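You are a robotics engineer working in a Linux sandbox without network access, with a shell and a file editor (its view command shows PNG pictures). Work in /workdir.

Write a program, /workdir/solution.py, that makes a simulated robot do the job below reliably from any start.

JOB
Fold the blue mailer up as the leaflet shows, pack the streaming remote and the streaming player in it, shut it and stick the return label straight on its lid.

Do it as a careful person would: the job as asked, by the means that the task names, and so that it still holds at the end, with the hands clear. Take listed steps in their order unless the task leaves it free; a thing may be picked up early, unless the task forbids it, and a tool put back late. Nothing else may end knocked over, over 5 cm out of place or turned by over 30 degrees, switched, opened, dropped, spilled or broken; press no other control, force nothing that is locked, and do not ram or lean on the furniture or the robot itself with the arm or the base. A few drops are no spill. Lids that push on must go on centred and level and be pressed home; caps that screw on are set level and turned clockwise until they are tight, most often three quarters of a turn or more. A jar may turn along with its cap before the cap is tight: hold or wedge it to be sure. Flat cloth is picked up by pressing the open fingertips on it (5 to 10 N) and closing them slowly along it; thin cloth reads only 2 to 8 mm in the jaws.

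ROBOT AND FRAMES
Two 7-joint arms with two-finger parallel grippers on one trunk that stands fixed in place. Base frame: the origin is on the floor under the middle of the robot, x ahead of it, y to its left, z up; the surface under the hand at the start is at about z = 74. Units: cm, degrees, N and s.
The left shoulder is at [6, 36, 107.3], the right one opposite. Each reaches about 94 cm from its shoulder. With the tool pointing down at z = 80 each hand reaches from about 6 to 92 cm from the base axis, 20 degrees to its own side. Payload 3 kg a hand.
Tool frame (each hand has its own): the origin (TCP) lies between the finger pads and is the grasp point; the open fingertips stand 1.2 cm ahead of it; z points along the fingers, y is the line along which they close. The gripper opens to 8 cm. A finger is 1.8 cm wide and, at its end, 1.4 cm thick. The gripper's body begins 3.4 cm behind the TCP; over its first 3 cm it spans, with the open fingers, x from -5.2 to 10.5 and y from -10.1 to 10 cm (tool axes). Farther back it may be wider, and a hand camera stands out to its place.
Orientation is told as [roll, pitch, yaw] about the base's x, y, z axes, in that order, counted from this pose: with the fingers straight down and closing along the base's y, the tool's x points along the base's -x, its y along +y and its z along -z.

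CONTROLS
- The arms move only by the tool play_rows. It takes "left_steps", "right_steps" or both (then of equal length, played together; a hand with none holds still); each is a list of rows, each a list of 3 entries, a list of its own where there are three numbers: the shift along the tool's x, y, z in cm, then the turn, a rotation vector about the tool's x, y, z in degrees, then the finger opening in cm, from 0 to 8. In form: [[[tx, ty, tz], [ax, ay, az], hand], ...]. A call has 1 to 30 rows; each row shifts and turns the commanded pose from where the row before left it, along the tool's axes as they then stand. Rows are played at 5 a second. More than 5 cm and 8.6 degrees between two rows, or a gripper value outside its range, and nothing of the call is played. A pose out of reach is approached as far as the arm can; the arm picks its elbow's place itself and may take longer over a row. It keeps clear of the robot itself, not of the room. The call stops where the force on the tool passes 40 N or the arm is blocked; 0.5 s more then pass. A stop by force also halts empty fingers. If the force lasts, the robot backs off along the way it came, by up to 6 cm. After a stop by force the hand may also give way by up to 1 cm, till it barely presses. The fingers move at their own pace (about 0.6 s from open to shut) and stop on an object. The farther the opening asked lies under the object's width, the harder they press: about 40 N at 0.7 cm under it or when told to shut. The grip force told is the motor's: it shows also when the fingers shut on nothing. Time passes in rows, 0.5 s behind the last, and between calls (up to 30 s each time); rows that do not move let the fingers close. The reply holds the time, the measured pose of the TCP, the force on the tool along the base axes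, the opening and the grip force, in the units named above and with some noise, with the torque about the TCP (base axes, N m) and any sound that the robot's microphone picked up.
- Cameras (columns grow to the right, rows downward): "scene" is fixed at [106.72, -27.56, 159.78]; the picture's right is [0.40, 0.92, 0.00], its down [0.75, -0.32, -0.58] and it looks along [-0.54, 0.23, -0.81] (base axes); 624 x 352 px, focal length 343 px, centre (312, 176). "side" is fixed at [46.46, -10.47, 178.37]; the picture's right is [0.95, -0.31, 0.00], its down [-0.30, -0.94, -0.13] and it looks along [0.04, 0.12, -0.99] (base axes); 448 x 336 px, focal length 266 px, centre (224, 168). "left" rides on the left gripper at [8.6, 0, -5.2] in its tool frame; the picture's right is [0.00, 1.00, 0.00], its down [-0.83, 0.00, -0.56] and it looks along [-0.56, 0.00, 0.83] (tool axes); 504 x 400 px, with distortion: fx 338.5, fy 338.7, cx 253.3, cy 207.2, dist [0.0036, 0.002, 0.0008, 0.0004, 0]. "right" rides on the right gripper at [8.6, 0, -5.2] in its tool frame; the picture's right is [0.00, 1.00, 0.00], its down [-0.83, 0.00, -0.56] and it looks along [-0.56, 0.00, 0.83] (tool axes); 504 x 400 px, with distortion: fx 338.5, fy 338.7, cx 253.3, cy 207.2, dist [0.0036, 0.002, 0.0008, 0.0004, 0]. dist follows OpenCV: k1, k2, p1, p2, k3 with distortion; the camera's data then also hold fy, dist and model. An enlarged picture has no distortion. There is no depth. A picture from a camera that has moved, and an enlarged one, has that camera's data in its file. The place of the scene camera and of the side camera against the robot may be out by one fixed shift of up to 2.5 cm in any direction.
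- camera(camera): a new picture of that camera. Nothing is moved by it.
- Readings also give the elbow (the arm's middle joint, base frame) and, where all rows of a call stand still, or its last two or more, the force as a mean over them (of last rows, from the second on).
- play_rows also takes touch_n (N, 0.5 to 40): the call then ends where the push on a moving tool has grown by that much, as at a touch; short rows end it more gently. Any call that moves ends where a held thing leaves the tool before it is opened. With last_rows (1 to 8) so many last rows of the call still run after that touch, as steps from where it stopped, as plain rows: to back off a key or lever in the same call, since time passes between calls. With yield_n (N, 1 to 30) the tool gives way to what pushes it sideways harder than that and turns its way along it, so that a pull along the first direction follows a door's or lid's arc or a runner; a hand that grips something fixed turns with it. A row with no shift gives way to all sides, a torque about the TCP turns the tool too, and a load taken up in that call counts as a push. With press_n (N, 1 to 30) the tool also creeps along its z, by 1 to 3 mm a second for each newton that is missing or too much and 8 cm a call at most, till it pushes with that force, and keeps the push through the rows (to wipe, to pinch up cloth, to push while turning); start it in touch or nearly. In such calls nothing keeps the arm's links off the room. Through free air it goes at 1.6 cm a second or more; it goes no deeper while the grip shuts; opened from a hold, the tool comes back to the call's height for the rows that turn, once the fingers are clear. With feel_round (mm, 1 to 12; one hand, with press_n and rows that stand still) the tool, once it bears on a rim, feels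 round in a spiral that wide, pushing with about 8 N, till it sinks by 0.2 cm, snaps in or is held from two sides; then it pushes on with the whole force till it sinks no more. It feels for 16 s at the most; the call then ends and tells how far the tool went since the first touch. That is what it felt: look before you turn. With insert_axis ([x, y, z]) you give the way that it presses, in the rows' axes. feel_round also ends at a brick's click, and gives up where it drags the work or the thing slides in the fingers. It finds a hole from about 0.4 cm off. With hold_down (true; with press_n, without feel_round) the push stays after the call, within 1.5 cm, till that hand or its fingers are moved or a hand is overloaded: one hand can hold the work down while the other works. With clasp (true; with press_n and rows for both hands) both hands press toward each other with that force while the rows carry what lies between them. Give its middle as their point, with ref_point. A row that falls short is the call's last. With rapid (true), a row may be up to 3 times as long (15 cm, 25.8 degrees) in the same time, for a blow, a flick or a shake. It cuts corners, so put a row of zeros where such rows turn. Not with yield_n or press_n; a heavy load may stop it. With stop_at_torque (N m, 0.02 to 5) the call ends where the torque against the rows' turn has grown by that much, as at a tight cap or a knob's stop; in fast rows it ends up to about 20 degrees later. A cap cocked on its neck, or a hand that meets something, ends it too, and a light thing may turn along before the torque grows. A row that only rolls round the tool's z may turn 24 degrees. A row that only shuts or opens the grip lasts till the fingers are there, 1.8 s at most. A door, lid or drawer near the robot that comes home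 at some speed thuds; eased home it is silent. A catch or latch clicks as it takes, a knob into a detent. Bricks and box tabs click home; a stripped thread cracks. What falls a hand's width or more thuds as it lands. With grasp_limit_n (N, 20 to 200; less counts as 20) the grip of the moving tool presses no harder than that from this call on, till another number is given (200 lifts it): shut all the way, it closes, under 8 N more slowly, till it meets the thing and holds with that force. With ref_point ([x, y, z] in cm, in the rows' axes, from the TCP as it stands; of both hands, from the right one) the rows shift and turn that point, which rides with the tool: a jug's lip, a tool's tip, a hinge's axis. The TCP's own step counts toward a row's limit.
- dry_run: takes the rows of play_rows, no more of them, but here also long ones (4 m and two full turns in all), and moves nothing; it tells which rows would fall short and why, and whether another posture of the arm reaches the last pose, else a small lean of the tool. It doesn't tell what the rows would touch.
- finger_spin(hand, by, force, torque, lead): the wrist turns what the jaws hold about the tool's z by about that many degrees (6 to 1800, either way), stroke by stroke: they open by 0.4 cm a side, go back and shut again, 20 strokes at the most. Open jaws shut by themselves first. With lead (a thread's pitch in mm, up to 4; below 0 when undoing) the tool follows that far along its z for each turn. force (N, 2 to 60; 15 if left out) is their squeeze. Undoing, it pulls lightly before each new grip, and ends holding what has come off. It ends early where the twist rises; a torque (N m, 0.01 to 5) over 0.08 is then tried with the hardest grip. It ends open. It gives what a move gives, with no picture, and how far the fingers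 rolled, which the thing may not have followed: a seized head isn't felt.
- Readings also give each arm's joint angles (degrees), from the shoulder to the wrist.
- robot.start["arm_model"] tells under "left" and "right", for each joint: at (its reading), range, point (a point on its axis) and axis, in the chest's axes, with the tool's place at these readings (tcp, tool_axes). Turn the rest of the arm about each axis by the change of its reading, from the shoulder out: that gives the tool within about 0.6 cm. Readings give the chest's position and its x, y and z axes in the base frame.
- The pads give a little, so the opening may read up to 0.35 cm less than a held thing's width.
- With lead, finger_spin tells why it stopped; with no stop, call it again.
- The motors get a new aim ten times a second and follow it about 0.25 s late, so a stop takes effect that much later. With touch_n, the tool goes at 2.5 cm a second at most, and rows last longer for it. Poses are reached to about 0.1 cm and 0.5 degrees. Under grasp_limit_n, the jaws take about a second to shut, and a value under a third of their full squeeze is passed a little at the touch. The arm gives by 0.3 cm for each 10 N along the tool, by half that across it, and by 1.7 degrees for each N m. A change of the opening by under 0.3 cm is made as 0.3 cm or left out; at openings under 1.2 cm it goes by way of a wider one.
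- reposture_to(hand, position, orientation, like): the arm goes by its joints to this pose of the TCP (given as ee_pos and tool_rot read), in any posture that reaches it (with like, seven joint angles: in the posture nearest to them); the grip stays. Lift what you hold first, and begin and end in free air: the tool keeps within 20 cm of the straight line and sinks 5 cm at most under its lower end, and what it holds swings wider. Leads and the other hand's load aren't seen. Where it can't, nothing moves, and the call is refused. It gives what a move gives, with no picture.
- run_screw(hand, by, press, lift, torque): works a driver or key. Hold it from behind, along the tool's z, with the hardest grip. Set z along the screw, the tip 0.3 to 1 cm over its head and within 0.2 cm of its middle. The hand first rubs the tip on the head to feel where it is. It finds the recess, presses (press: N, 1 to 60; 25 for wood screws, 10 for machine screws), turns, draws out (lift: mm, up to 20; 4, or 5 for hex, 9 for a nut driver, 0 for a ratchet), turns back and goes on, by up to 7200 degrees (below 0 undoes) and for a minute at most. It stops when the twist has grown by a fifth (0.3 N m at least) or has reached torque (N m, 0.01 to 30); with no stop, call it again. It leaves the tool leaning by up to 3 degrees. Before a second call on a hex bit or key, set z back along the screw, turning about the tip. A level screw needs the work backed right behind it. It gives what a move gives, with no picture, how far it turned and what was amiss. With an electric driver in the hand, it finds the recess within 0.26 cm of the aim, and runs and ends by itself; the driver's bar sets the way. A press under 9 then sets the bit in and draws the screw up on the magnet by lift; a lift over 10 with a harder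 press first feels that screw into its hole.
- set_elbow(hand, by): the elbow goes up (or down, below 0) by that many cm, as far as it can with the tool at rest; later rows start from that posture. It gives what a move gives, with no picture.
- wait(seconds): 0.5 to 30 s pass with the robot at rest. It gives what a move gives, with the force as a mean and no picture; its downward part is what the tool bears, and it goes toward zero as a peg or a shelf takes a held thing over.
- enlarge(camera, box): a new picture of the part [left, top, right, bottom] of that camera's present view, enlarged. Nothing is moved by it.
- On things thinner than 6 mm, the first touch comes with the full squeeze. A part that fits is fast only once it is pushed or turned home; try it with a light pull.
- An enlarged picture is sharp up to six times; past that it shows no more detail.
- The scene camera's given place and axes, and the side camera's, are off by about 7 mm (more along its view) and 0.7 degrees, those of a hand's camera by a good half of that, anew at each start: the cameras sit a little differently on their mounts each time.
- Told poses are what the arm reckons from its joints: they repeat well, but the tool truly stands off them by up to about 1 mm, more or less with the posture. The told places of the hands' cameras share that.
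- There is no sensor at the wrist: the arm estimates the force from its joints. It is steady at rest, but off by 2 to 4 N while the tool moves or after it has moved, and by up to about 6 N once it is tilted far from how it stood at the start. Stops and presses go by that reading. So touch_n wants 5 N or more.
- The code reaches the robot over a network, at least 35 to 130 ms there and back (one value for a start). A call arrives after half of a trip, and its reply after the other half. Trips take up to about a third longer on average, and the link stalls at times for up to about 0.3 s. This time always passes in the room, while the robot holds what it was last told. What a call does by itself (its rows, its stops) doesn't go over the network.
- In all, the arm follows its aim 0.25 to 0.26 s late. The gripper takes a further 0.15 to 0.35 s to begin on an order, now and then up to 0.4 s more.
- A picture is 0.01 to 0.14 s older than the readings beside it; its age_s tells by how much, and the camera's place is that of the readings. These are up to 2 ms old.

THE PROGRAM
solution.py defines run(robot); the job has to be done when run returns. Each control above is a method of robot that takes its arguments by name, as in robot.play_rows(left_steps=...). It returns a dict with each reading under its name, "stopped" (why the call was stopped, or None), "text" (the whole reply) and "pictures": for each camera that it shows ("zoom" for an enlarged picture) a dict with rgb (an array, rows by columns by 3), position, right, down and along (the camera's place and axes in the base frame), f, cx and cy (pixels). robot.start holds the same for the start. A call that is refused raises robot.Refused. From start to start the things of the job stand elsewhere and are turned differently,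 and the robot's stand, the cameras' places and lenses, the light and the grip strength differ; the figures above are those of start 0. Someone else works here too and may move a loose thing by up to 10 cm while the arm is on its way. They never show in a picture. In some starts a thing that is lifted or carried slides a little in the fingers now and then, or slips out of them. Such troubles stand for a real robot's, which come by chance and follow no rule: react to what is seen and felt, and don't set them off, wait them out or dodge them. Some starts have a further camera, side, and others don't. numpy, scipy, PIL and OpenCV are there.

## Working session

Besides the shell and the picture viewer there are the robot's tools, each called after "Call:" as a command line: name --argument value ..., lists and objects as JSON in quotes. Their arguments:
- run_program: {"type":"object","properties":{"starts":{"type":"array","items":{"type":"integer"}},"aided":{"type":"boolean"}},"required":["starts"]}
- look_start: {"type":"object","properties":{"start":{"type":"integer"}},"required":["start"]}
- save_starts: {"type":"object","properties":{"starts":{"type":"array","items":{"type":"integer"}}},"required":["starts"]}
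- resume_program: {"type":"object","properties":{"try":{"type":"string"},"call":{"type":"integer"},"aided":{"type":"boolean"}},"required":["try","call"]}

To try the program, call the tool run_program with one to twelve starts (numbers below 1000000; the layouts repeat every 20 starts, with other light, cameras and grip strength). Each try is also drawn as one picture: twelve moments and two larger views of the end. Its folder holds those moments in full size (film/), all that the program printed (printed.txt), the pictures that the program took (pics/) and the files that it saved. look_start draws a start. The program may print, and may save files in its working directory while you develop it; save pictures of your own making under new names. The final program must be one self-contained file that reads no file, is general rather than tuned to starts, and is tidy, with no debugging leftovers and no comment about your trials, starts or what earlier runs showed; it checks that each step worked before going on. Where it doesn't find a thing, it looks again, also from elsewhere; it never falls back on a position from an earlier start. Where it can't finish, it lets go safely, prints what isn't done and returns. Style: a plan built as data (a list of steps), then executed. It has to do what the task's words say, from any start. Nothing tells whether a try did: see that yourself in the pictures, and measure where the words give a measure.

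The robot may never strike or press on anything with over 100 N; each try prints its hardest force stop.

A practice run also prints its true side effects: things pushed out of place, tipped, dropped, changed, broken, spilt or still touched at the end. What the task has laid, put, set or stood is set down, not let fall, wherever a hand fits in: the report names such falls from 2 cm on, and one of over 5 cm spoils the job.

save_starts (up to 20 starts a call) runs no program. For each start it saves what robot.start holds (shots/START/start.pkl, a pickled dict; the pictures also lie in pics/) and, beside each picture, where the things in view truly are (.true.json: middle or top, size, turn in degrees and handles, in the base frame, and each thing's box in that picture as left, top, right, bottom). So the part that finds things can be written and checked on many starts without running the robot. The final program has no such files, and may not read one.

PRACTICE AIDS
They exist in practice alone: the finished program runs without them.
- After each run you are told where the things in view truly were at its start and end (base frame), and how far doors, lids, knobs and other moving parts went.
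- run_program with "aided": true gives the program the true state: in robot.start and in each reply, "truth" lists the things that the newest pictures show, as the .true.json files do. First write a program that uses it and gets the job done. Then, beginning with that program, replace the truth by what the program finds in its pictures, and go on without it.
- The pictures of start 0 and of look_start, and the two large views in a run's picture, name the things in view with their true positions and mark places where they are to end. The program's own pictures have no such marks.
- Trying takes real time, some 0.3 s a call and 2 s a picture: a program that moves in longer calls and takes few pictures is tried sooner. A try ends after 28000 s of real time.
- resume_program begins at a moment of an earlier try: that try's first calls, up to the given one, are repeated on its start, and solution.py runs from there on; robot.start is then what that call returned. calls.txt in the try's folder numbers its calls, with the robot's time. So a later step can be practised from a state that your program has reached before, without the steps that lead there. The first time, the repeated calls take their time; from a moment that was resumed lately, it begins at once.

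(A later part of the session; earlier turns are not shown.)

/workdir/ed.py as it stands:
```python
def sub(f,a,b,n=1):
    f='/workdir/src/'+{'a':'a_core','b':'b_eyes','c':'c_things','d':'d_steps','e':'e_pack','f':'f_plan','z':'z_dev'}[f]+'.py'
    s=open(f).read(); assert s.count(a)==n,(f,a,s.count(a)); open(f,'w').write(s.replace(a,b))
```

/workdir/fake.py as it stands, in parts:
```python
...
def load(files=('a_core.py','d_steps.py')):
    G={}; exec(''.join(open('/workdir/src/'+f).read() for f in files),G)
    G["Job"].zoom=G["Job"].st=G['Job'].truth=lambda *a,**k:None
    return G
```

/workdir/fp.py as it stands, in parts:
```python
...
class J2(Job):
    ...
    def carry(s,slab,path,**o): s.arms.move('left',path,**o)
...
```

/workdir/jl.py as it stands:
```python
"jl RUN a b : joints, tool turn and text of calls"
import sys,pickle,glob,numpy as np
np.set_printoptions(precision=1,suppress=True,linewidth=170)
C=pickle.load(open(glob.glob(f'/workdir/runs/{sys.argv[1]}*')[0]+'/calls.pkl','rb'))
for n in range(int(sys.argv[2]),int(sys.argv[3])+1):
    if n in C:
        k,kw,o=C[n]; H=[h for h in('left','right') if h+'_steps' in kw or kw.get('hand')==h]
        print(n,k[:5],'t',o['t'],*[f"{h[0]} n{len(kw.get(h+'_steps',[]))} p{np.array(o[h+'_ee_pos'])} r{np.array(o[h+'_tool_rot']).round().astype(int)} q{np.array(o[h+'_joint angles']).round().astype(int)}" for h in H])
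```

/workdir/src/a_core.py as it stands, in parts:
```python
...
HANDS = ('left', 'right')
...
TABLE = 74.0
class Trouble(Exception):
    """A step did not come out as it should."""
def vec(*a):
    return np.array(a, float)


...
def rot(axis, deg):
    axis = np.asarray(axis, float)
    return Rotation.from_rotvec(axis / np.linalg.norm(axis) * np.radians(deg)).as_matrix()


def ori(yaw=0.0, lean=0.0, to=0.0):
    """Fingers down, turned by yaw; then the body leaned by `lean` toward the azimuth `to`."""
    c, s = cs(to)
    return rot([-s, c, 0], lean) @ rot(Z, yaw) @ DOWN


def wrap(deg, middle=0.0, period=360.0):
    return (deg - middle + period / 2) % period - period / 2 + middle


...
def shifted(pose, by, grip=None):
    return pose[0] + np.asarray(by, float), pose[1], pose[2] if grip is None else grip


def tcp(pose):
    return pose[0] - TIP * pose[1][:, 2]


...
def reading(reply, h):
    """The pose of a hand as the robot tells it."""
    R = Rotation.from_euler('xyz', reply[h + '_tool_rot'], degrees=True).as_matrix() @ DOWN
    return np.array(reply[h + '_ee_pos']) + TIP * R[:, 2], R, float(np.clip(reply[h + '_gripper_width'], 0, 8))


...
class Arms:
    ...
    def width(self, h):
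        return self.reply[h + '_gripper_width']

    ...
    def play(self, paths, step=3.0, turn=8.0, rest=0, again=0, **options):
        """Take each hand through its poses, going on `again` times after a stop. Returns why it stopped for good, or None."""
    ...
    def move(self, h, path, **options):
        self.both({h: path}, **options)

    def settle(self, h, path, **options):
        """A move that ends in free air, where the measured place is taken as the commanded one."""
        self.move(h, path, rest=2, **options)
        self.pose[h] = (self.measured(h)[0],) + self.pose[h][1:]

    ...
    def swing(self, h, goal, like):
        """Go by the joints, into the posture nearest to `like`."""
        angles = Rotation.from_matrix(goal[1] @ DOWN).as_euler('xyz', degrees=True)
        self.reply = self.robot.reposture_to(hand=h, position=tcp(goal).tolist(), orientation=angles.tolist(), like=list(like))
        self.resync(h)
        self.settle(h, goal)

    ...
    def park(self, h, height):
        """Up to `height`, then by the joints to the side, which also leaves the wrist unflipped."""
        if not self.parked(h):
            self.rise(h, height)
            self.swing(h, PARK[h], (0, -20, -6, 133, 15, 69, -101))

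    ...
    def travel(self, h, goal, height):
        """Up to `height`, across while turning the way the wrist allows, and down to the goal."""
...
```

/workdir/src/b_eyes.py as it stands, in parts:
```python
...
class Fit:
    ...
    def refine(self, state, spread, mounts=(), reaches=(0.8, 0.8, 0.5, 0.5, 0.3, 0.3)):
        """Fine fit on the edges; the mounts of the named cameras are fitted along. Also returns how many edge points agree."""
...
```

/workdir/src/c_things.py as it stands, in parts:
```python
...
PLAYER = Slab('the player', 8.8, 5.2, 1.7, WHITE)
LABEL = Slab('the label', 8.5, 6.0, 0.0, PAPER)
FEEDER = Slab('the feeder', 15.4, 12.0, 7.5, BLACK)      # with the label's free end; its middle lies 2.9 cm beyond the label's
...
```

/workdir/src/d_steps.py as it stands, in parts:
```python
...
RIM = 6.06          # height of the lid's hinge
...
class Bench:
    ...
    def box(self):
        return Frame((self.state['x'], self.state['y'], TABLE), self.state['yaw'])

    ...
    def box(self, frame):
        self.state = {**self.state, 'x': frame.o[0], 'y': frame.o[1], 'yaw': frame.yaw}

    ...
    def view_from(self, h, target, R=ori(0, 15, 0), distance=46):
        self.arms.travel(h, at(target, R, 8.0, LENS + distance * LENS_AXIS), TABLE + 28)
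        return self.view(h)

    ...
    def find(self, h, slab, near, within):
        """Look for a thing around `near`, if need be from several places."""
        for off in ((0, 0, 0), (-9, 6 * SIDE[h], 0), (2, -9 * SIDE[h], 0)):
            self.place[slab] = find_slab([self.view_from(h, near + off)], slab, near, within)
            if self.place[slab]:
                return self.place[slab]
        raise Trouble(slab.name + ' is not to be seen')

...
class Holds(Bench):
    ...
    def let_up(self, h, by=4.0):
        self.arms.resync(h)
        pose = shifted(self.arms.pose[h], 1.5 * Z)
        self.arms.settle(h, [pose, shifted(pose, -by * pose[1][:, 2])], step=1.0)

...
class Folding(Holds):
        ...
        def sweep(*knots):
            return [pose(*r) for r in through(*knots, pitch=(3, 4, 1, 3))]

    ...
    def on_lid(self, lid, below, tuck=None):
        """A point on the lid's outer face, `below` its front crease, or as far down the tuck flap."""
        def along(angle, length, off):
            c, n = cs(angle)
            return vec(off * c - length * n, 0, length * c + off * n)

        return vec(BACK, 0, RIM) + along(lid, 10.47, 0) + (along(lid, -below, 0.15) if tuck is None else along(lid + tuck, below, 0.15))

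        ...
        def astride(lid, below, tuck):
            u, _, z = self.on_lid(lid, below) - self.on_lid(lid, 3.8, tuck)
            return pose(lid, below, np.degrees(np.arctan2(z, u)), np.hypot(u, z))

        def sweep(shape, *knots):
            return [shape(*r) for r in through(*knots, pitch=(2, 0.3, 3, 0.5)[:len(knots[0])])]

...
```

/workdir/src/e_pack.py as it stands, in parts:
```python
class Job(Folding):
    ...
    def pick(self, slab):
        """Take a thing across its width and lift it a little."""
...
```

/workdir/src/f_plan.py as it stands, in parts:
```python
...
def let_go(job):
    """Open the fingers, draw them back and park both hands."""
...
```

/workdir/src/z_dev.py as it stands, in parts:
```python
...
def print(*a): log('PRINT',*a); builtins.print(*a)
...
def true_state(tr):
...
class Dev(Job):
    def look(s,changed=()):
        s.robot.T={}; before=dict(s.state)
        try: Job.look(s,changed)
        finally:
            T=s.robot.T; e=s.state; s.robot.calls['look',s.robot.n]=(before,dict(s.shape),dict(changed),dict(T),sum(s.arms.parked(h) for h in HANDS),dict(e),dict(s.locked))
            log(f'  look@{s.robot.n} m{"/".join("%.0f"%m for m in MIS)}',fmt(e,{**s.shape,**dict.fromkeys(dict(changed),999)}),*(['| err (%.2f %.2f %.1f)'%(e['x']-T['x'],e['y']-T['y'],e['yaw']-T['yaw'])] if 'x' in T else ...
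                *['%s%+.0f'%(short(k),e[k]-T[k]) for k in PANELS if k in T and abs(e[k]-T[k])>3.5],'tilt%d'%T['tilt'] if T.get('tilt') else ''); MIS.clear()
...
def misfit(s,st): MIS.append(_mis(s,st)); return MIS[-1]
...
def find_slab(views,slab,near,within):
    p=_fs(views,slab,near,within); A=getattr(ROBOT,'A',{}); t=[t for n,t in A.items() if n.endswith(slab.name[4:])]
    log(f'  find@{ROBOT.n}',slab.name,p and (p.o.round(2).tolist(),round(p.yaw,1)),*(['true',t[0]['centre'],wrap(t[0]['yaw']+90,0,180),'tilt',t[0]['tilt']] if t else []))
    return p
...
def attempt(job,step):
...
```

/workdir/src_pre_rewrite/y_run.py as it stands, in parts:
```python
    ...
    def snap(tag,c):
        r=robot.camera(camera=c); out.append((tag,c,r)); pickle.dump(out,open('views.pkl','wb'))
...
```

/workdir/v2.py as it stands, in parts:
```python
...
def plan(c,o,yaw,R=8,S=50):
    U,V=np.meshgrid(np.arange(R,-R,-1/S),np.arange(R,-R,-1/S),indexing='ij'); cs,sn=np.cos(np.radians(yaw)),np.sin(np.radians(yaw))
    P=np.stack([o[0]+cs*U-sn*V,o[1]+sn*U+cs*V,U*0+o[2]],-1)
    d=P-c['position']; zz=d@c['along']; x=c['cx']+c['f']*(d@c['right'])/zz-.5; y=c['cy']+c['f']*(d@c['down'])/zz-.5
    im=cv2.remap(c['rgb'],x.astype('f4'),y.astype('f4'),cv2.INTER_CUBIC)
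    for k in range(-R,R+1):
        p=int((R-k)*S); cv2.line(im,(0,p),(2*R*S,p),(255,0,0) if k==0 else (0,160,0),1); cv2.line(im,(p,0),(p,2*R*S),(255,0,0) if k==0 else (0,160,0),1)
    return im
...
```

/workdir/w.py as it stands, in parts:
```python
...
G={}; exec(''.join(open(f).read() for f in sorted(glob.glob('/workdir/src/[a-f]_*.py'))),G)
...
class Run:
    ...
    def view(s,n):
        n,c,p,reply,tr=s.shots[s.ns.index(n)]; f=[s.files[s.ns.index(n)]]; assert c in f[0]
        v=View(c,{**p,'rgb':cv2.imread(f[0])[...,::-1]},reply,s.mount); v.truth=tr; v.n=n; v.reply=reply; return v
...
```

```bash
cd /workdir && python3 jl.py 087_start17 105 114; python3 jl.py 087_start12 79 87; python3 - <<'E'
import pickle
S=pickle.load(open('/workdir/shots/0/start.pkl','rb'))
m=S['arm_model']['left']
print(m.keys() if isinstance(m,dict) else m)
for k,v in m.items(): print(k,v)
C=pickle.load(open('/workdir/runs/087_start17/calls.pkl','rb'))
print(C[108][2]['text']); print(C[68][2]['text'])
E
```

```text
106 play_ t 218.4 l n20 p[23.3 -8.4 80. ] r[ 17   0 -88] q[-59 -29 136 144  12  12 -18]
107 play_ t 221.0 l n10 p[25.  -8.4 74.7] r[ 17   0 -88] q[-71 -37 148 140  16   6 -22]
108 play_ t 223.3 l n9 p[25.1 -8.5 74.2] r[ 18   0 -88] q[-70 -38 148 139  16   6 -21]
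109 play_ t 224.7 l n4 p[25.5 -8.5 74.3] r[ 18   0 -88] q[-71 -38 148 139  16   6 -21]
110 play_ t 229.4 l n21 p[27.1 -8.4 76.8] r[-19   0 -88] q[-91 -32 153 127  50  43 -66]
111 play_ t 232.5 l n13 p[28.4 -8.4 76.9] r[-30   0 -88] q[-87 -40 143 120  58  62 -74]
112 play_ t 235.3 l n11 p[29.1 -8.4 76.7] r[-30   0 -88] q[-88 -40 143 119  58  62 -74]
113 play_ t 236.6 l n17 p[29.2 -8.4 76.8] r[-29   0 -88] q[-87 -40 142 120  58  62 -74]
114 play_ t 239.3 l n9 p[31.6 -8.2 81. ] r[-29   0 -88] q[-87 -37 138 119  53  66 -72]
79 play_ t 160.0 l n19 p[33.9 -9.7 79.9] r[ 17   0 -87] q[ 23  32  36 128 -68  34  26]
80 play_ t 162.6 l n10 p[35.4 -9.6 74.7] r[ 17   0 -87] q[ 26  40  30 123 -76  33  31]
81 play_ t 164.9 l n9 p[35.4 -9.6 74.1] r[ 19   0 -87] q[ 28  40  28 123 -79  33  34]
82 play_ t 166.3 l n4 p[35.8 -9.6 74.2] r[ 19   0 -87] q[ 27  40  28 122 -78  33  33]
83 play_ t 171.1 l n21 p[37.4 -9.6 76.6] r[-18   0 -88] q[  2  54  50 114 -38  46 -14]
84 play_ t 174.3 l n13 p[38.8 -9.6 76.7] r[-29   0 -87] q[ -2  61  54 107 -31  56 -22]
85 play_ t 177.0 l n11 p[39.6 -9.6 76.3] r[-29   0 -87] q[ -1  62  53 105 -31  57 -23]
86 play_ t 181.0 l n17 p[36.2 -9.6 77.3] r[-18   0 -88] q[  1  53  52 116 -38  46 -13]
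87 play_ t 183.4 l n9 p[36.1 -9.5 83.8] r[-18   0 -88] q[ -5  47  59 118 -33  52 -14]
dict_keys(['at', 'range', 'point', 'axis', 'slides', 'tcp', 'tool_axes'])
at [-1.93, -14.77, 2.42, 145.77, 0.82, 49.02, -0.06]
range [[-164.0, 164.0], [-99.0, 99.0], [-164.0, 164.0], [6.0, 174.0], [-164.0, 164.0], [-33.0, 179.0], [-209.0, 119.0]]
point [[6.0, 36.0, 0.0], [6.0, 36.0, 0.0], [-2.05, 35.73, 30.56], [5.92, 35.65, 32.66], [40.31, 35.6, 13.68], [40.31, 35.6, 13.68], [49.11, 35.62, 2.98]]
axis [[0.0, 0.0, -1.0], [-0.0336, 0.9994, 0.0], [0.2548, 0.0086, -0.9669], [0.0073, 0.9999, 0.0108], [-0.7546, -0.0016, 0.6562], [-0.0021, 1.0, 0.0], [0.0005, 0.0, 1.0]]
slides [False, False, False, False, False, False, False]
tcp [49.1, 35.62, -7.02]
tool_axes [[-1.0, -0.0011, 0.0005], [-0.0011, 1.0, 0.0], [-0.0005, 0.0, -1.0]]
t: 223.3
left_ee_pos: [25.06, -8.46, 74.22]
left_tool_rot: [17.8, -0.4, -88.1]
left_contact_force: [-0.3, 3.9, 9.8]
left_ft_torque: [0.0, -0.34, 0.12]
left_gripper_width: 8.0
left_grasp_force: 1.5
left_joint angles: [-70.5, -38.0, 147.7, 139.3, 16.3, 5.5, -20.8]
left_elbow: [1.8, 10.99, 127.89]
right_ee_pos: [49.97, -36.4, 112.19]
right_tool_rot: [-0.3, -16.0, 90.0]
right_contact_force: [1.7, 1.1, 0.3]
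right_ft_torque: [-0.19, 0.37, 0.21]
right_gripper_width: 8.0
right_grasp_force: 0.0
right_joint angles: [-0.6, -20.2, -5.5, 132.9, 15.0, 69.2, -101.3]
right_elbow: [2.8, -36.81, 139.8]
left joints allow a turn about the tool's z of: [180.0, -170.0]
chest position: [-0.01, 0.0, 107.31]
chest axes: [[1.0, 0.0, 0.0001], [0.0, 1.0, -0.0001], [-0.0001, 0.0001, 1.0]]
stops so far: 1, the hardest at 40 N
t: 136.4
left_ee_pos: [45.77, 8.73, 75.54]
left_tool_rot: [-0.3, -0.4, -35.6]
left_contact_force: [0.1, -0.1, 0.9]
left_ft_torque: [0.07, -0.01, 0.01]
left_gripper_width: 0.0
left_grasp_force: 33.4
left_joint angles: [19.6, 28.6, 11.3, 137.6, -20.2, 14.8, 13.5]
left_elbow: [26.39, 27.01, 131.19]
right_ee_pos: [48.15, -13.19, 75.55]
right_tool_rot: [0.0, 0.0, 144.4]
right_contact_force: [0.8, -0.8, -0.2]
right_ft_torque: [0.05, 0.08, 0.14]
right_gripper_width: 1.01
right_grasp_force: 0.1
right_joint angles: [24.0, 27.5, 3.3, 138.6, -6.3, 14.0, -111.4]
right_elbow: [25.78, -26.61, 131.5]
left joints allow a turn about the tool's z of: [250.0, -160.0]
right joints allow a turn about the tool's z of: [280.0, -140.0]
chest position: [-0.01, 0.0, 107.31]
chest axes: [[1.0, 0.0001, 0.0001], [-0.0001, 1.0, -0.0001], [-0.0001, 0.0001, 1.0]]
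stops so far: 1, the hardest at 40 N
stopped in row 14 (right hand): the force on the tool passed its limit at 40 N (the readings are from after the stop); the commanded pose is now the measured one
```

```bash
cd /workdir && nproc; ls *.py; cat > ik.py <<'E'
from w import *
from scipy.optimize import least_squares
S=pickle.load(open('/workdir/shots/0/start.pkl','rb'))
def fk(h,q):
    m=S['arm_model'][h]; R=np.eye(3); t=np.zeros(3); pts=[]
    for a,p,ax,qq in zip(m['at'],m['point'],m['axis'],q):
        p=np.array(p); pts.append(R@p+t); J=rot(ax,qq-a); t=t+R@(p-J@p); R=R@J
    return R@np.array(m['tcp'])+t+(0,0,107.3),R@np.array(m['tool_axes']).T,np.array(pts)+(0,0,107.3)
def ik(h,pose,like,w=.02,fix=None):
    lo,hi=np.array(S['arm_model'][h]['range']).T
    def r(q):
        p,R,_=fk(h,q); e=np.r_[p-tcp(pose),Rotation.from_matrix(R@pose[1].T).as_rotvec(degrees=True)]
        return np.r_[e,w*(q-like)*.1,([] if fix is None else [q[fix[0]]-fix[1]])]
    s=least_squares(r,np.clip(like,lo+.1,hi-.1),bounds=(lo,hi)); return s.x,np.abs(r(s.x)[:6]).max(),fk(h,s.x)[2]
if __name__=='__main__':
  for lean,x in ((-17,25.3),(30,28.5)):
    pose=(vec(x,-8.3,73.2),ori(-90,lean,0),8)
    for j1 in (-20,0,20,40,60,80,100,120):
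        q,e,P=ik('left',pose,vec(j1,35,30,135,-70,30,30),fix=(0,j1)); print(lean,q.round(),round(e,2),'elbow',P[3].round(),'wrist',P[4].round())
E
python3 ik.py
```

```text
2
e.py
e1.py
ed.py
f1.py
f2.py
fake.py
fp.py
geo.py
hc.py
jl.py
k1.py
k2.py
k3.py
k4.py
kin.py
lib0.py
mont.py
ov.py
ov2.py
rect.py
reg.py
s1.py
s2.py
s3.py
sil.py
solution.py
t.py
t2.py
truth.py
v1.py
v2.py
v3.py
w.py
w1.py
w2.py
w3.py
-17 [ -19.   99.   75.  139. -122.   95.   31.] 2.27 elbow [ 38.  38. 100.] wrist [24.  2. 96.]
-17 [   0.   64.   64.  133. -101.   65.   43.] 0.0 elbow [ 36.  29. 118.] wrist [25. -2. 96.]
-17 [ 20.  42.  44. 132. -87.  41.  45.] 0.0 elbow [ 28.  22. 127.] wrist [25. -2. 96.]
-17 [ 40.  33.  24. 133. -77.  28.  42.] 0.0 elbow [ 22.  18. 130.] wrist [25. -2. 96.]
-17 [ 60.  30.   4. 134. -66.  19.  37.] 0.0 elbow [ 17.  16. 130.] wrist [24. -1. 96.]
-17 [ 80.  31. -14. 136. -50.  11.  27.] 0.0 elbow [ 12.  14. 130.] wrist [23. -0. 95.]
-17 [100.  34. -28. 140. -12.   5.  -2.] 0.0 elbow [  6.  12. 129.] wrist [19.  0. 94.]
-17 [120.  43. -38. 137.  48.  11. -47.] 0.0 elbow [ -3.  11. 126.] wrist [13. -2. 92.]
30 [-20.  99.  75. 116. -75.  78.   3.] 0.18 elbow [ 38.  39. 100.] wrist [40.  1. 92.]
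30 [ -0.  58.  52. 120. -32.  46. -18.] 0.0 elbow [ 36.  29. 120.] wrist [37.  0. 94.]
30 [ 20.  43.  34. 122.  -0.  40. -39.] 0.0 elbow [ 29.  23. 126.] wrist [35. -2. 95.]
30 [ 40.  37.  16. 121.  21.  43. -54.] 0.0 elbow [ 24.  18. 128.] wrist [33. -3. 96.]
30 [ 60.  36.  -3. 120.  37.  48. -64.] 0.0 elbow [ 19.  14. 128.] wrist [33. -4. 96.]
30 [  74.   47.  -16.  120. -121.  -33.   98.] 13.94 elbow [ 16.   9. 123.] wrist [30. -3. 89.]
30 [  92.   40.  -30.  131. -110.  -33.   93.] 18.55 elbow [  9.  10. 127.] wrist [26. -1. 93.]
30 [ 113.   26.  -50.  147. -110.  -33.   93.] 20.5 elbow [  5.  17. 133.] wrist [ 22.   5. 101.]
```

```bash
cd /workdir && cat > p.py <<'E'
from ed import sub
sub('c','''    r, g, b = np.moveaxis(rgb, -1, 0)
    return (b > 1.2 * r) & (r > 0.5)
''','''    """Bluer than wood of the same lightness; shade is warmer than the light."""
    r, g, b = np.moveaxis(rgb, -1, 0)
    return (b > np.interp(r, (0.45, 0.8), (0.9, 1.2)) * r) & (r > 0.42)
''')
sub('d','''        arms.travel(h, pose(-17, 8, 6, 1.6), self.clear)
        arms.move(h, [pose(-17, 8, 0.9, 1.6)''','''        arms.swing(h, pose(-17, 8, 15, 1.6), (20, 42, 40, 132, -85, 40, 40))
        arms.settle(h, pose(-17, 8, 6, 1.6))
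        arms.move(h, [pose(-17, 8, 0.9, 1.6)''')
sub('d','''pitch=(2, 0.5, 1))], rest=2)
        arms.settle(h, pose(18, 8, 7)''','''pitch=(2, 0.5, 1))], rest=2, again=2)
        arms.settle(h, pose(18, 8, 7)''')
sub('d','''beyond, pitch=0.45)] for h in HANDS}, rest=1)''','''beyond, pitch=0.45)] for h in HANDS}, rest=1, again=2)''')
sub('d','''        def astride(lid, below, tuck):
            u, _, z = self.on_lid(lid, below) - self.on_lid(lid, 3.8, tuck)
''','''        def astride(lid, below, tuck, down=3.8):
            u, _, z = self.on_lid(lid, below) - self.on_lid(lid, down, tuck)
''')
sub('d','''        arms.move(h, sweep(astride, (38, 6, 121), (60, 6, 123), (70, 6, 123)), rest=1)
        arms.move(h, sweep(pose, (70, 6, 19, 5.3), (70, 6, 10, 7), (73, 6, -8, 8)), rest=1)
''','''        arms.move(h, sweep(astride, (38, 6, 121, 3.8), (56, 6, 123, 3.8), (63, 6, 122, 3.3), (70, 6, 114, 2.6)), rest=1)
        arms.move(h, sweep(pose, (70, 6, 7, 5.9), (72, 6, 3, 7), (75, 5.6, -8, 8), (85, 5, -8, 8)), rest=1)
''')
sub('d','''"""Turn the tuck flap in between the fingers, lead it behind the front wall and press the lid home."""''','''"""Turn the tuck flap in between the fingers and lead it down behind the front wall."""''')
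sub('f','''{'lid': (88, 70, 100), 'tuck': (90, 0, 180)}),''','''{'lid': (84, 68, 180), 'tuck': (92, 0, 180)}),''')
sub('f','''{'lid': (90, 86, 100)}),''','''{'lid': (90, 79, 180)}),''')
# survey keeps no doubtful state
sub('d','''        self.state, _ = fit.refine(state, {'x': 5, 'y': 5, 'yaw': 10}, HANDS, (3, 2, 1.5, 1, 0.6, 0.4, 0.3, 0.3))
        if fit.misfit(self.state) > 25:
            raise Trouble('the pictures of the mailer do not agree')
''','''        state, _ = fit.refine(state, {'x': 5, 'y': 5, 'yaw': 10}, HANDS, (3, 2, 1.5, 1, 0.6, 0.4, 0.3, 0.3))
        if fit.misfit(state) > 25:
            raise Trouble('the pictures of the mailer do not agree')
        self.state = state
''')
# packing
sub('e','''        self.arms.move('left', path, rest=1, **options)
        if abs(self.arms.width('left') - slab.width + 0.15) > 0.45:
            self.place[slab] = None
            raise Trouble(slab.name + ' is not in the fingers')
''','''        """Move with a thing in the fingers. Where the way is barred, it is set down on whatever lies below."""
        arms, h = self.arms, 'left'
        stopped = arms.play({h: path}, rest=1, **options)
        held = abs(arms.width(h) - slab.width + 0.15) < 0.45
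        if held and stopped:
            arms.play({h: shifted(arms.pose[h], (TABLE + 0.6 - arms.pose[h][0][2]) * Z)}, step=0.3, touch_n=7)
        if stopped or not held:
            self.place[slab] = None
            raise Trouble(stopped or slab.name + ' is not in the fingers')
''')
sub('e','''        self.pick(slab)
        beside =''','''        def inside():
            return find_slab([self.view_from(h, self.box.o, ori(0, 28, 0), 30)], slab, self.box.o + level * Z, 4.5)

        if not self.place[slab] and inside():
            return
        self.pick(slab)
        beside =''')
sub('e','''        self.place[slab] = find_slab([self.view_from(h, self.box.o, ori(0, 28, 0), 30)], slab, self.box.o + level * Z, 3)
        if not self.place[slab]:
''','''        self.place[slab] = None
        if not inside():
''')
sub('e','''        self.carry(slab, beside, step=1.5, turn=5)
''','''        self.carry(slab, beside, step=1.5, turn=5)
        self.view(h)  # DEV
''')
sub('e','''        arms.move(h, pose(-0.7, 5.2), step=0.5, rest=1)
''','''        self.view(h); self.view('left')  # DEV
        arms.move(h, pose(-0.7, 5.2), step=0.5, rest=1)
        self.view(h); self.view('left')  # DEV
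''')
sub('e','''        arms.move(h, pose(-6.5, 1.6, 1.8), step=0.2, rest=1)
        self.let_up(h, 7)

    def press_label(self):
        """Dab the label down, from the end that was laid first to the other."""
        arms, h = self.arms, 'left'
        label = self.find(h, LABEL, self.box.o + (RIM + 0.1) * Z, 6)
''','''        arms.move(h, pose(-6.5, 1.6, 1.8), step=0.2, rest=1)
        self.let_up(h, 7)
        self.park(h)
        self.label_on_lid()

    def label_on_lid(self):
        return self.find('left', LABEL, self.box.o + (RIM + 0.1) * Z, 7)

    def press_label(self):
        """Dab the label down, from the end that was laid first to the other."""
        arms, h, label = self.arms, 'left', self.label_on_lid()
''')
sub('e','''        label = self.find(h, LABEL, self.place[LABEL].o, 14)
''','''        label = self.find_label()
''')
sub('d','''        self.find('right', LABEL, vec(self.edge + 20, -38, TABLE + FEEDER.height), 24)
''','''        self.find_label()

    def find_label(self):
        return self.find('right', LABEL, vec(self.edge + 20, -38, TABLE + FEEDER.height), 24)
''')
sub('f','''def execute(job, plan):
    for k, step in enumerate(plan):
        for again in (False, True, True, True):
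            try:
                if again and job.state:
                    job.look({name: job.state[name] for name in step.expect})
                attempt(job, step)
                break
            except (Trouble, job.robot.Refused) as trouble:
                print(f'{step.what}: {trouble}')
                let_go(job)
        else:
            print('Not done:', '; '.join(s.what for s in plan[k:]))
            return
    print('The mailer is folded, packed, shut and labelled.')
''','''def start_over(job, step):
    let_go(job)
    if job.state:
        job.look({name: job.state[name] for name in step.expect})


def succeeds(action, job, step):
    try:
        action(job, step)
        return True
    except (Trouble, job.robot.Refused) as trouble:
        print(f'{step.what}: {trouble}')
        return False


def execute(job, plan):
    for k, step in enumerate(plan):
        for _ in range(ATTEMPTS):
            if succeeds(attempt, job, step):
                break
            succeeds(start_over, job, step)
        else:
            print('Not done:', '; '.join(s.what for s in plan[k:]))
            return
    print('The mailer is folded, packed, shut and labelled.')
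''')
sub('f','''LEFT_ROOM, RIGHT_ROOM =''','''ATTEMPTS = 4
LEFT_ROOM, RIGHT_ROOM =''')
sub('z',"if TRIES[k]>2 and","if TRIES[k]>3 and")
E
python3 p.py && cat > t2.py <<'E'
from w import *
import os
G_=G
new=G['is_white']
def old(rgb):
    r,g,b=np.moveaxis(rgb,-1,0); return (b>1.2*r)&(r>.5)
for d in sorted(glob.glob('runs/0[6-9]*')):
    if not os.path.exists(d+'/shots.pkl') or not os.path.exists(d+'/snap.pkl'): continue
    try: R=Run(d[5:])
    except Exception as e: continue
    if len(R.files)!=len(R.ns): continue
    for n,c,p,reply,tr in R.shots:
        if c!='left' or not tr: continue
        A=true_state(tr)[1]; t=[t for k,t in A.items() if k.endswith('player')]
        tip=reading(reply,'left')[0]
        if not t or tip[2]>104 or t[0]['centre'][2]>75: continue
        c0=np.array(t[0]['centre']); 
        if np.linalg.norm(tip[:2]-c0[:2])>10: continue
        try: v=R.view(n)
        except AssertionError: continue
        out=[]
        for m in (old,new):
            PLAYER.colour=(m,PLAYER.colour[1]); q=find_slab([v],PLAYER,vec(*c0[:2],74),14)
            out.append(None if q is None else ((q.o-c0)[:2].round(1).tolist(),round(wrap(q.yaw-t[0]['yaw']-90,0,180),1)))
        print(d[5:],n,*out)
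E
python3 t2.py
```

```text
078_start12 48 ([-0.0, 0.0], -0.5) ([-0.0, 0.0], -0.5)
078_start12 61 ([-0.1, 0.1], -0.3) ([-0.1, 0.1], -0.3)
078_start12 68 ([-0.1, 0.1], -0.3) ([-0.1, 0.1], -0.3)
078_start12 77 ([-0.1, -0.5], -0.2) ([0.1, 0.1], 0.0)
079_start12 48 ([-0.0, -0.0], -0.5) ([-0.0, -0.0], -0.5)
079_start12 56 ([0.0, 0.0], -0.2) ([0.0, 0.0], -0.3)
079_start3 48 ([-0.1, -0.1], 0.1) ([-0.1, -0.1], 0.1)
079_start3 56 ([0.2, -0.2], 2.5) ([0.2, 0.2], -0.1)
080_start17 52 ([-0.1, -0.1], -0.1) ([-0.1, -0.1], -0.1)
080_start17 60 ([-0.0, -0.3], 0.4) ([-0.1, -0.3], -0.1)
080_start6 53 ([-0.0, -0.1], -0.6) ([-0.0, -0.1], -0.6)
080_start6 61 ([0.0, 0.0], -0.5) ([0.0, 0.0], -0.6)
083_start12 67 ([-0.0, -0.1], -0.4) ([-0.0, -0.1], -0.4)
083_start12 75 ([0.0, 0.1], -0.2) ([0.0, 0.1], -0.2)
083_start17 52 ([-0.1, -0.2], -0.1) ([-0.1, -0.2], -0.1)
083_start17 60 ([0.0, -0.3], 0.8) ([-0.0, -0.3], 0.5)
086_start12 52 ([0.0, -0.0], -0.4) ([0.0, -0.0], -0.4)
086_start12 60 ([0.0, 0.0], -0.2) ([-0.0, 0.1], 0.1)
086_start17 69 ([-0.1, -0.1], -0.3) ([-0.1, -0.1], -0.3)
086_start17 77 ([-0.1, -0.3], -0.6) ([-0.1, 0.1], -0.8)
087_start12 52 ([-0.0, -0.0], -0.3) ([-0.0, -0.0], -0.3)
087_start12 60 ([-0.0, 0.1], -0.4) ([-0.0, 0.1], -0.2)
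087_start12 445 ([1.5, -0.5], -0.2) ([-0.1, 0.0], -0.7)
087_start17 52 ([-0.1, -0.2], -0.2) ([-0.1, -0.2], -0.2)
087_start17 60 ([-0.1, -0.3], 0.5) ([-0.1, -0.2], -0.6)
```

```bash
cd /workdir && ./mk
```

```text
(no output)
```

Call:
run_program --starts '[17,0]' --aided true

```text
start 17: the program ran to its end; ended at 1143 s after 506 calls; force stops 2, the hardest at 40 N; side effects: none; picture: runs/088_start17/film.png
truly, at the start (base frame, cm): blue mailer middle [43.7, -13.6, 74.2], turned -36.0 degrees; streaming remote middle [38.3, 25.6, 74.8], turned -79.0 degrees; blue mailer inside top [43.9, -13.2, 74.3], turned -36.0 degrees; streaming player middle [52.9, 30.4, 74.8], turned 9.0 degrees; return label middle [42.5, -34.2, 81.5], turned -107.0 degrees; label feeder middle [46.4, -35.4, 77.7], turned -107.0 degrees; blue mailer right front ear middle [48.1, -26.9, 74.2], turned to -0.0 degrees (shut 90.0, open 0.0); blue mailer left lid wing middle [44.9, 6.0, 74.2], turned to 0.0 degrees (shut 90.0, open 0.0); blue mailer right outer wall middle [53.7, -20.7, 74.2], turned to -0.0 degrees (shut 90.0, open 0.0); blue mailer tuck flap middle [57.8, 6.3, 74.1], turned to 0.0 degrees (shut 90.0, open 0.0); blue mailer right wall top middle [56.4, -22.6, 74.2], turned to 0.0 degrees (shut 90.0, open 0.0); blue mailer right inner wall middle [59.0, -24.5, 74.2], turned to 0.0 degrees (shut 90.0, open 0.0); blue mailer front wall middle [38.8, -20.3, 74.2], turned to 0.0 degrees (shut 90.0, open 0.0); blue mailer lid middle [53.3, -0.1, 74.2], turned to 0.0 degrees (shut 90.0, open 0.0); blue mailer right back ear middle [57.7, -13.5, 74.2], turned to -0.0 degrees (shut 90.0, open 0.0); blue mailer left back ear middle [39.2, -0.3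, 74.2], turned to 0.0 degrees (shut 90.0, open 0.0)
truly, at the end (base frame, cm): blue mailer middle [49.5, -0.2, 74.1], turned -86.0 degrees; streaming remote middle [37.4, 53.0, 74.8], turned 0.0 degrees; blue mailer inside top [49.9, -0.2, 74.3], turned -86.0 degrees; streaming player middle [44.1, 44.0, 74.8], turned 9.0 degrees; return label middle [42.5, -34.2, 81.5], turned -107.0 degrees; bottom letter boxes door middle [59.7, -65.6, 107.0], turned to 0.0 degrees (shut 0.0, open 105.0); label feeder middle [46.4, -35.4, 77.7], turned -107.0 degrees; blue mailer left lid wing middle [54.5, 10.5, 85.3], turned to 0.0 degrees (shut 90.0, open 0.0); blue mailer right lid wing middle [56.1, -10.1, 85.3], turned to -1.5 degrees (shut 90.0, open 0.0); teal t-shirt middle [67.9, 48.3, 78.1], its own corners (two of the hem, then the upper outer ends) [[74.4, 48.3, 74.6], [68.3, 48.1, 74.6], [64.5, 57.7, 74.6], [73.0, 40.2, 74.6]], the middle of its top edge [60.4, 51.2, 75.1], 18% lying open; network plug middle [61.6, -48.8, 74.6], turned 90.0 degrees; blue mailer tuck flap middle [55.8, 0.3, 93.1], turned to -1.2 degrees (shut 90.0, open 0.0); blue mailer right wall top middle [50.2, -9.2, 80.1], turned to 82.4 degrees (shut 90.0, open 0.0); blue mailer left wall top middle [48.8, 8.8, 80.1], turned to 89.3 degrees (shut 90.0, open 0.0); network plug middle [61.6, -53.2, 74.6], turned 90.0 degrees; blue mailer right outer wall middle [50.2, -9.6, 77.1], turned to 89.6 degrees (shut 90.0, open 0.0)
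truly, parts that move: blue mailer right front ear turns from 90 (shut) to 0 (open) degrees: -0 at the start, -40.4 to 146 on the way, 89.5 at the end; blue mailer left lid wing turns from 90 (shut) to 0 (open) degrees: 0 at the start, 0 to 0.1 on the way, 0 at the end; blue mailer right outer wall turns from 90 (shut) to 0 (open) degrees: -0 at the start, -0 to 93.4 on the way, 89.6 at the end; blue mailer tuck flap turns from 90 (shut) to 0 (open) degrees: 0 at the start, -1.4 to 6.9 on the way, -1.2 at the end; blue mailer right wall top turns from 90 (shut) to 0 (open) degrees: 0 at the start, 0 to 95.2 on the way, 82.4 at the end; blue mailer right inner wall turns from 90 (shut) to 0 (open) degrees: 0 at the start, 0 to 116.3 on the way, 96.8 at the end; blue mailer front wall turns from 90 (shut) to 0 (open) degrees: 0 at the start, 0 to 153.8 on the way, 89.8 at the end; blue mailer lid turns from 90 (shut) to 0 (open) degrees: 0 at the start, -14.9 to 18.7 on the way, -2.6 at the end
roll the left inner wall in and lock it: stopped in row 3 (right hand): the force on the tool passed its limit at 40 N (the readings are from after the stop); the commanded pose is now the measured one
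roll the left inner wall in and lock it: the mailer is not to be made out
roll the left inner wall in and lock it: the tabs have not clicked home
roll the left inner wall in and lock it: the mailer is not to be made out
roll the left inner wall in and lock it: the tabs have not clicked home
roll the left inner wall in and lock it: the mailer is not to be made out
roll the left inner wall in and lock it: dev: skipped
roll the left inner wall in and lock it: the mailer is not to be made out
Not done: roll the left inner wall in and lock it; fold the left wing in; fold the right wing in; fold the tuck flap in; pack the remote; pack the player; bring the lid over; tuck the lid in; press the lid home; lay the label on the lid; press the label on

start 0: the program ran to its end; ended at 1187 s after 526 calls; force stops 0; side effects: none; picture: runs/088_start0/film.png
truly, at the start (base frame, cm): blue mailer middle [52.8, 6.0, 74.1], turned -70.0 degrees; streaming remote middle [54.1, 37.2, 74.8], turned 170.0 degrees; blue mailer inside top [53.1, 6.1, 74.3], turned -70.0 degrees; streaming player middle [64.4, 33.2, 74.8], turned 165.0 degrees; return label middle [64.3, -33.9, 81.5], turned -85.0 degrees; blue mailer left inner wall middle [46.2, 23.6, 74.1], turned to 0.0 degrees (shut 90.0, open 0.0); blue mailer left wall top middle [47.3, 20.6, 74.1], turned to 0.0 degrees (shut 90.0, open 0.0); blue mailer right front ear middle [49.0, -7.5, 74.1], turned to -0.0 degrees (shut 90.0, open 0.0); blue mailer right inner wall middle [59.3, -11.6, 74.1], turned to 0.0 degrees (shut 90.0, open 0.0); blue mailer right wall top middle [58.2, -8.6, 74.1], turned to 0.0 degrees (shut 90.0, open 0.0); blue mailer left back ear middle [56.5, 19.5, 74.1],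 turned to 0.0 degrees (shut 90.0, open 0.0); blue mailer right outer wall middle [57.0, -5.5, 74.1], turned to -0.0 degrees (shut 90.0, open 0.0); blue mailer left outer wall middle [48.5, 17.5, 74.1], turned to -0.0 degrees (shut 90.0, open 0.0); blue mailer left lid wing middle [64.7, 21.5, 74.1], turned to 0.0 degrees (shut 90.0, open 0.0); blue mailer front wall middle [45.0, 3.1, 74.1], turned to 0.0 degrees (shut 90.0, open 0.0); blue mailer left front ear middle [41.1, 13.8, 74.1], turned to -0.0 degrees (shut 90.0, open 0.0)
truly, at the end (base frame, cm): blue mailer middle [55.2, 4.1, 74.1], turned -94.0 degrees; streaming remote middle [55.0, 4.6, 75.1], turned 176.0 degrees; blue mailer inside top [55.6, 4.0, 74.3], turned -94.0 degrees; streaming player middle [55.3, 5.2, 76.7], turned 180.0 degrees; return label middle [64.3, -33.9, 81.5], turned -85.0 degrees; bottom letter boxes door middle [74.7, -60.6, 107.0], turned to 0.0 degrees (shut 0.0, open 105.0); label feeder middle [68.3, -33.5, 77.7], turned -85.0 degrees; blue mailer left lid wing middle [64.3, 11.6, 84.9], turned to 93.0 degrees (shut 90.0, open 0.0); blue mailer left wall top middle [55.8, 13.1, 80.1], turned to 85.4 degrees (shut 90.0, open 0.0); blue mailer left front ear middle [52.7, 13.3, 77.0], turned to 89.5 degrees (shut 90.0, open 0.0); blue mailer left outer wall middle [55.8, 13.4, 77.1], turned to 89.5 degrees (shut 90.0, open 0.0); blue mailer left inner wall middle [55.7, 12.7, 77.2], turned to 93.8 degrees (shut 90.0, open 0.0); blue mailer left back ear middle [58.8, 12.9, 77.0], turned to 89.5 degrees (shut 90.0, open 0.0); blue mailer right lid wing middle [63.2, -4.6, 84.9], turned to 92.3 degrees (shut 90.0, open 0.0); blue mailer tuck flap middle [69.0, 3.2, 88.7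], turned to 58.2 degrees (shut 90.0, open 0.0)
truly, parts that move: blue mailer left inner wall turns from 90 (shut) to 0 (open) degrees: 0 at the start, 0 to 114.1 on the way, 93.8 at the end; blue mailer left wall top turns from 90 (shut) to 0 (open) degrees: 0 at the start, -0.2 to 99.3 on the way, 85.4 at the end; blue mailer right front ear turns from 90 (shut) to 0 (open) degrees: -0 at the start, -49.7 to 143.8 on the way, 89.5 at the end; blue mailer right inner wall turns from 90 (shut) to 0 (open) degrees: 0 at the start, 0 to 118 on the way, 95.1 at the end; blue mailer right wall top turns from 90 (shut) to 0 (open) degrees: 0 at the start, 0 to 98.7 on the way, 85 at the end; blue mailer left back ear turns from 90 (shut) to 0 (open) degrees: 0 at the start, -4.6 to 165.7 on the way, 89.5 at the end; blue mailer right outer wall turns from 90 (shut) to 0 (open) degrees: -0 at the start, -0 to 93.5 on the way, 89.6 at the end; blue mailer left outer wall turns from 90 (shut) to 0 (open) degrees: -0 at the start, -0.2 to 90.4 on the way, 89.5 at the end
crease the front wall: the crease front stands at 122 degrees
pack the player: the mailer is not to be made out
pack the player: the mailer is not to be made out
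pack the player: the mailer is not to be made out
pack the player: the mailer is not to be made out
pack the player: the mailer is not to be made out
pack the player: the mailer is not to be made out
pack the player: dev: skipped
pack the player: the mailer is not to be made out
Not done: pack the player; bring the lid over; tuck the lid in; press the lid home; lay the label on the lid; press the label on
```

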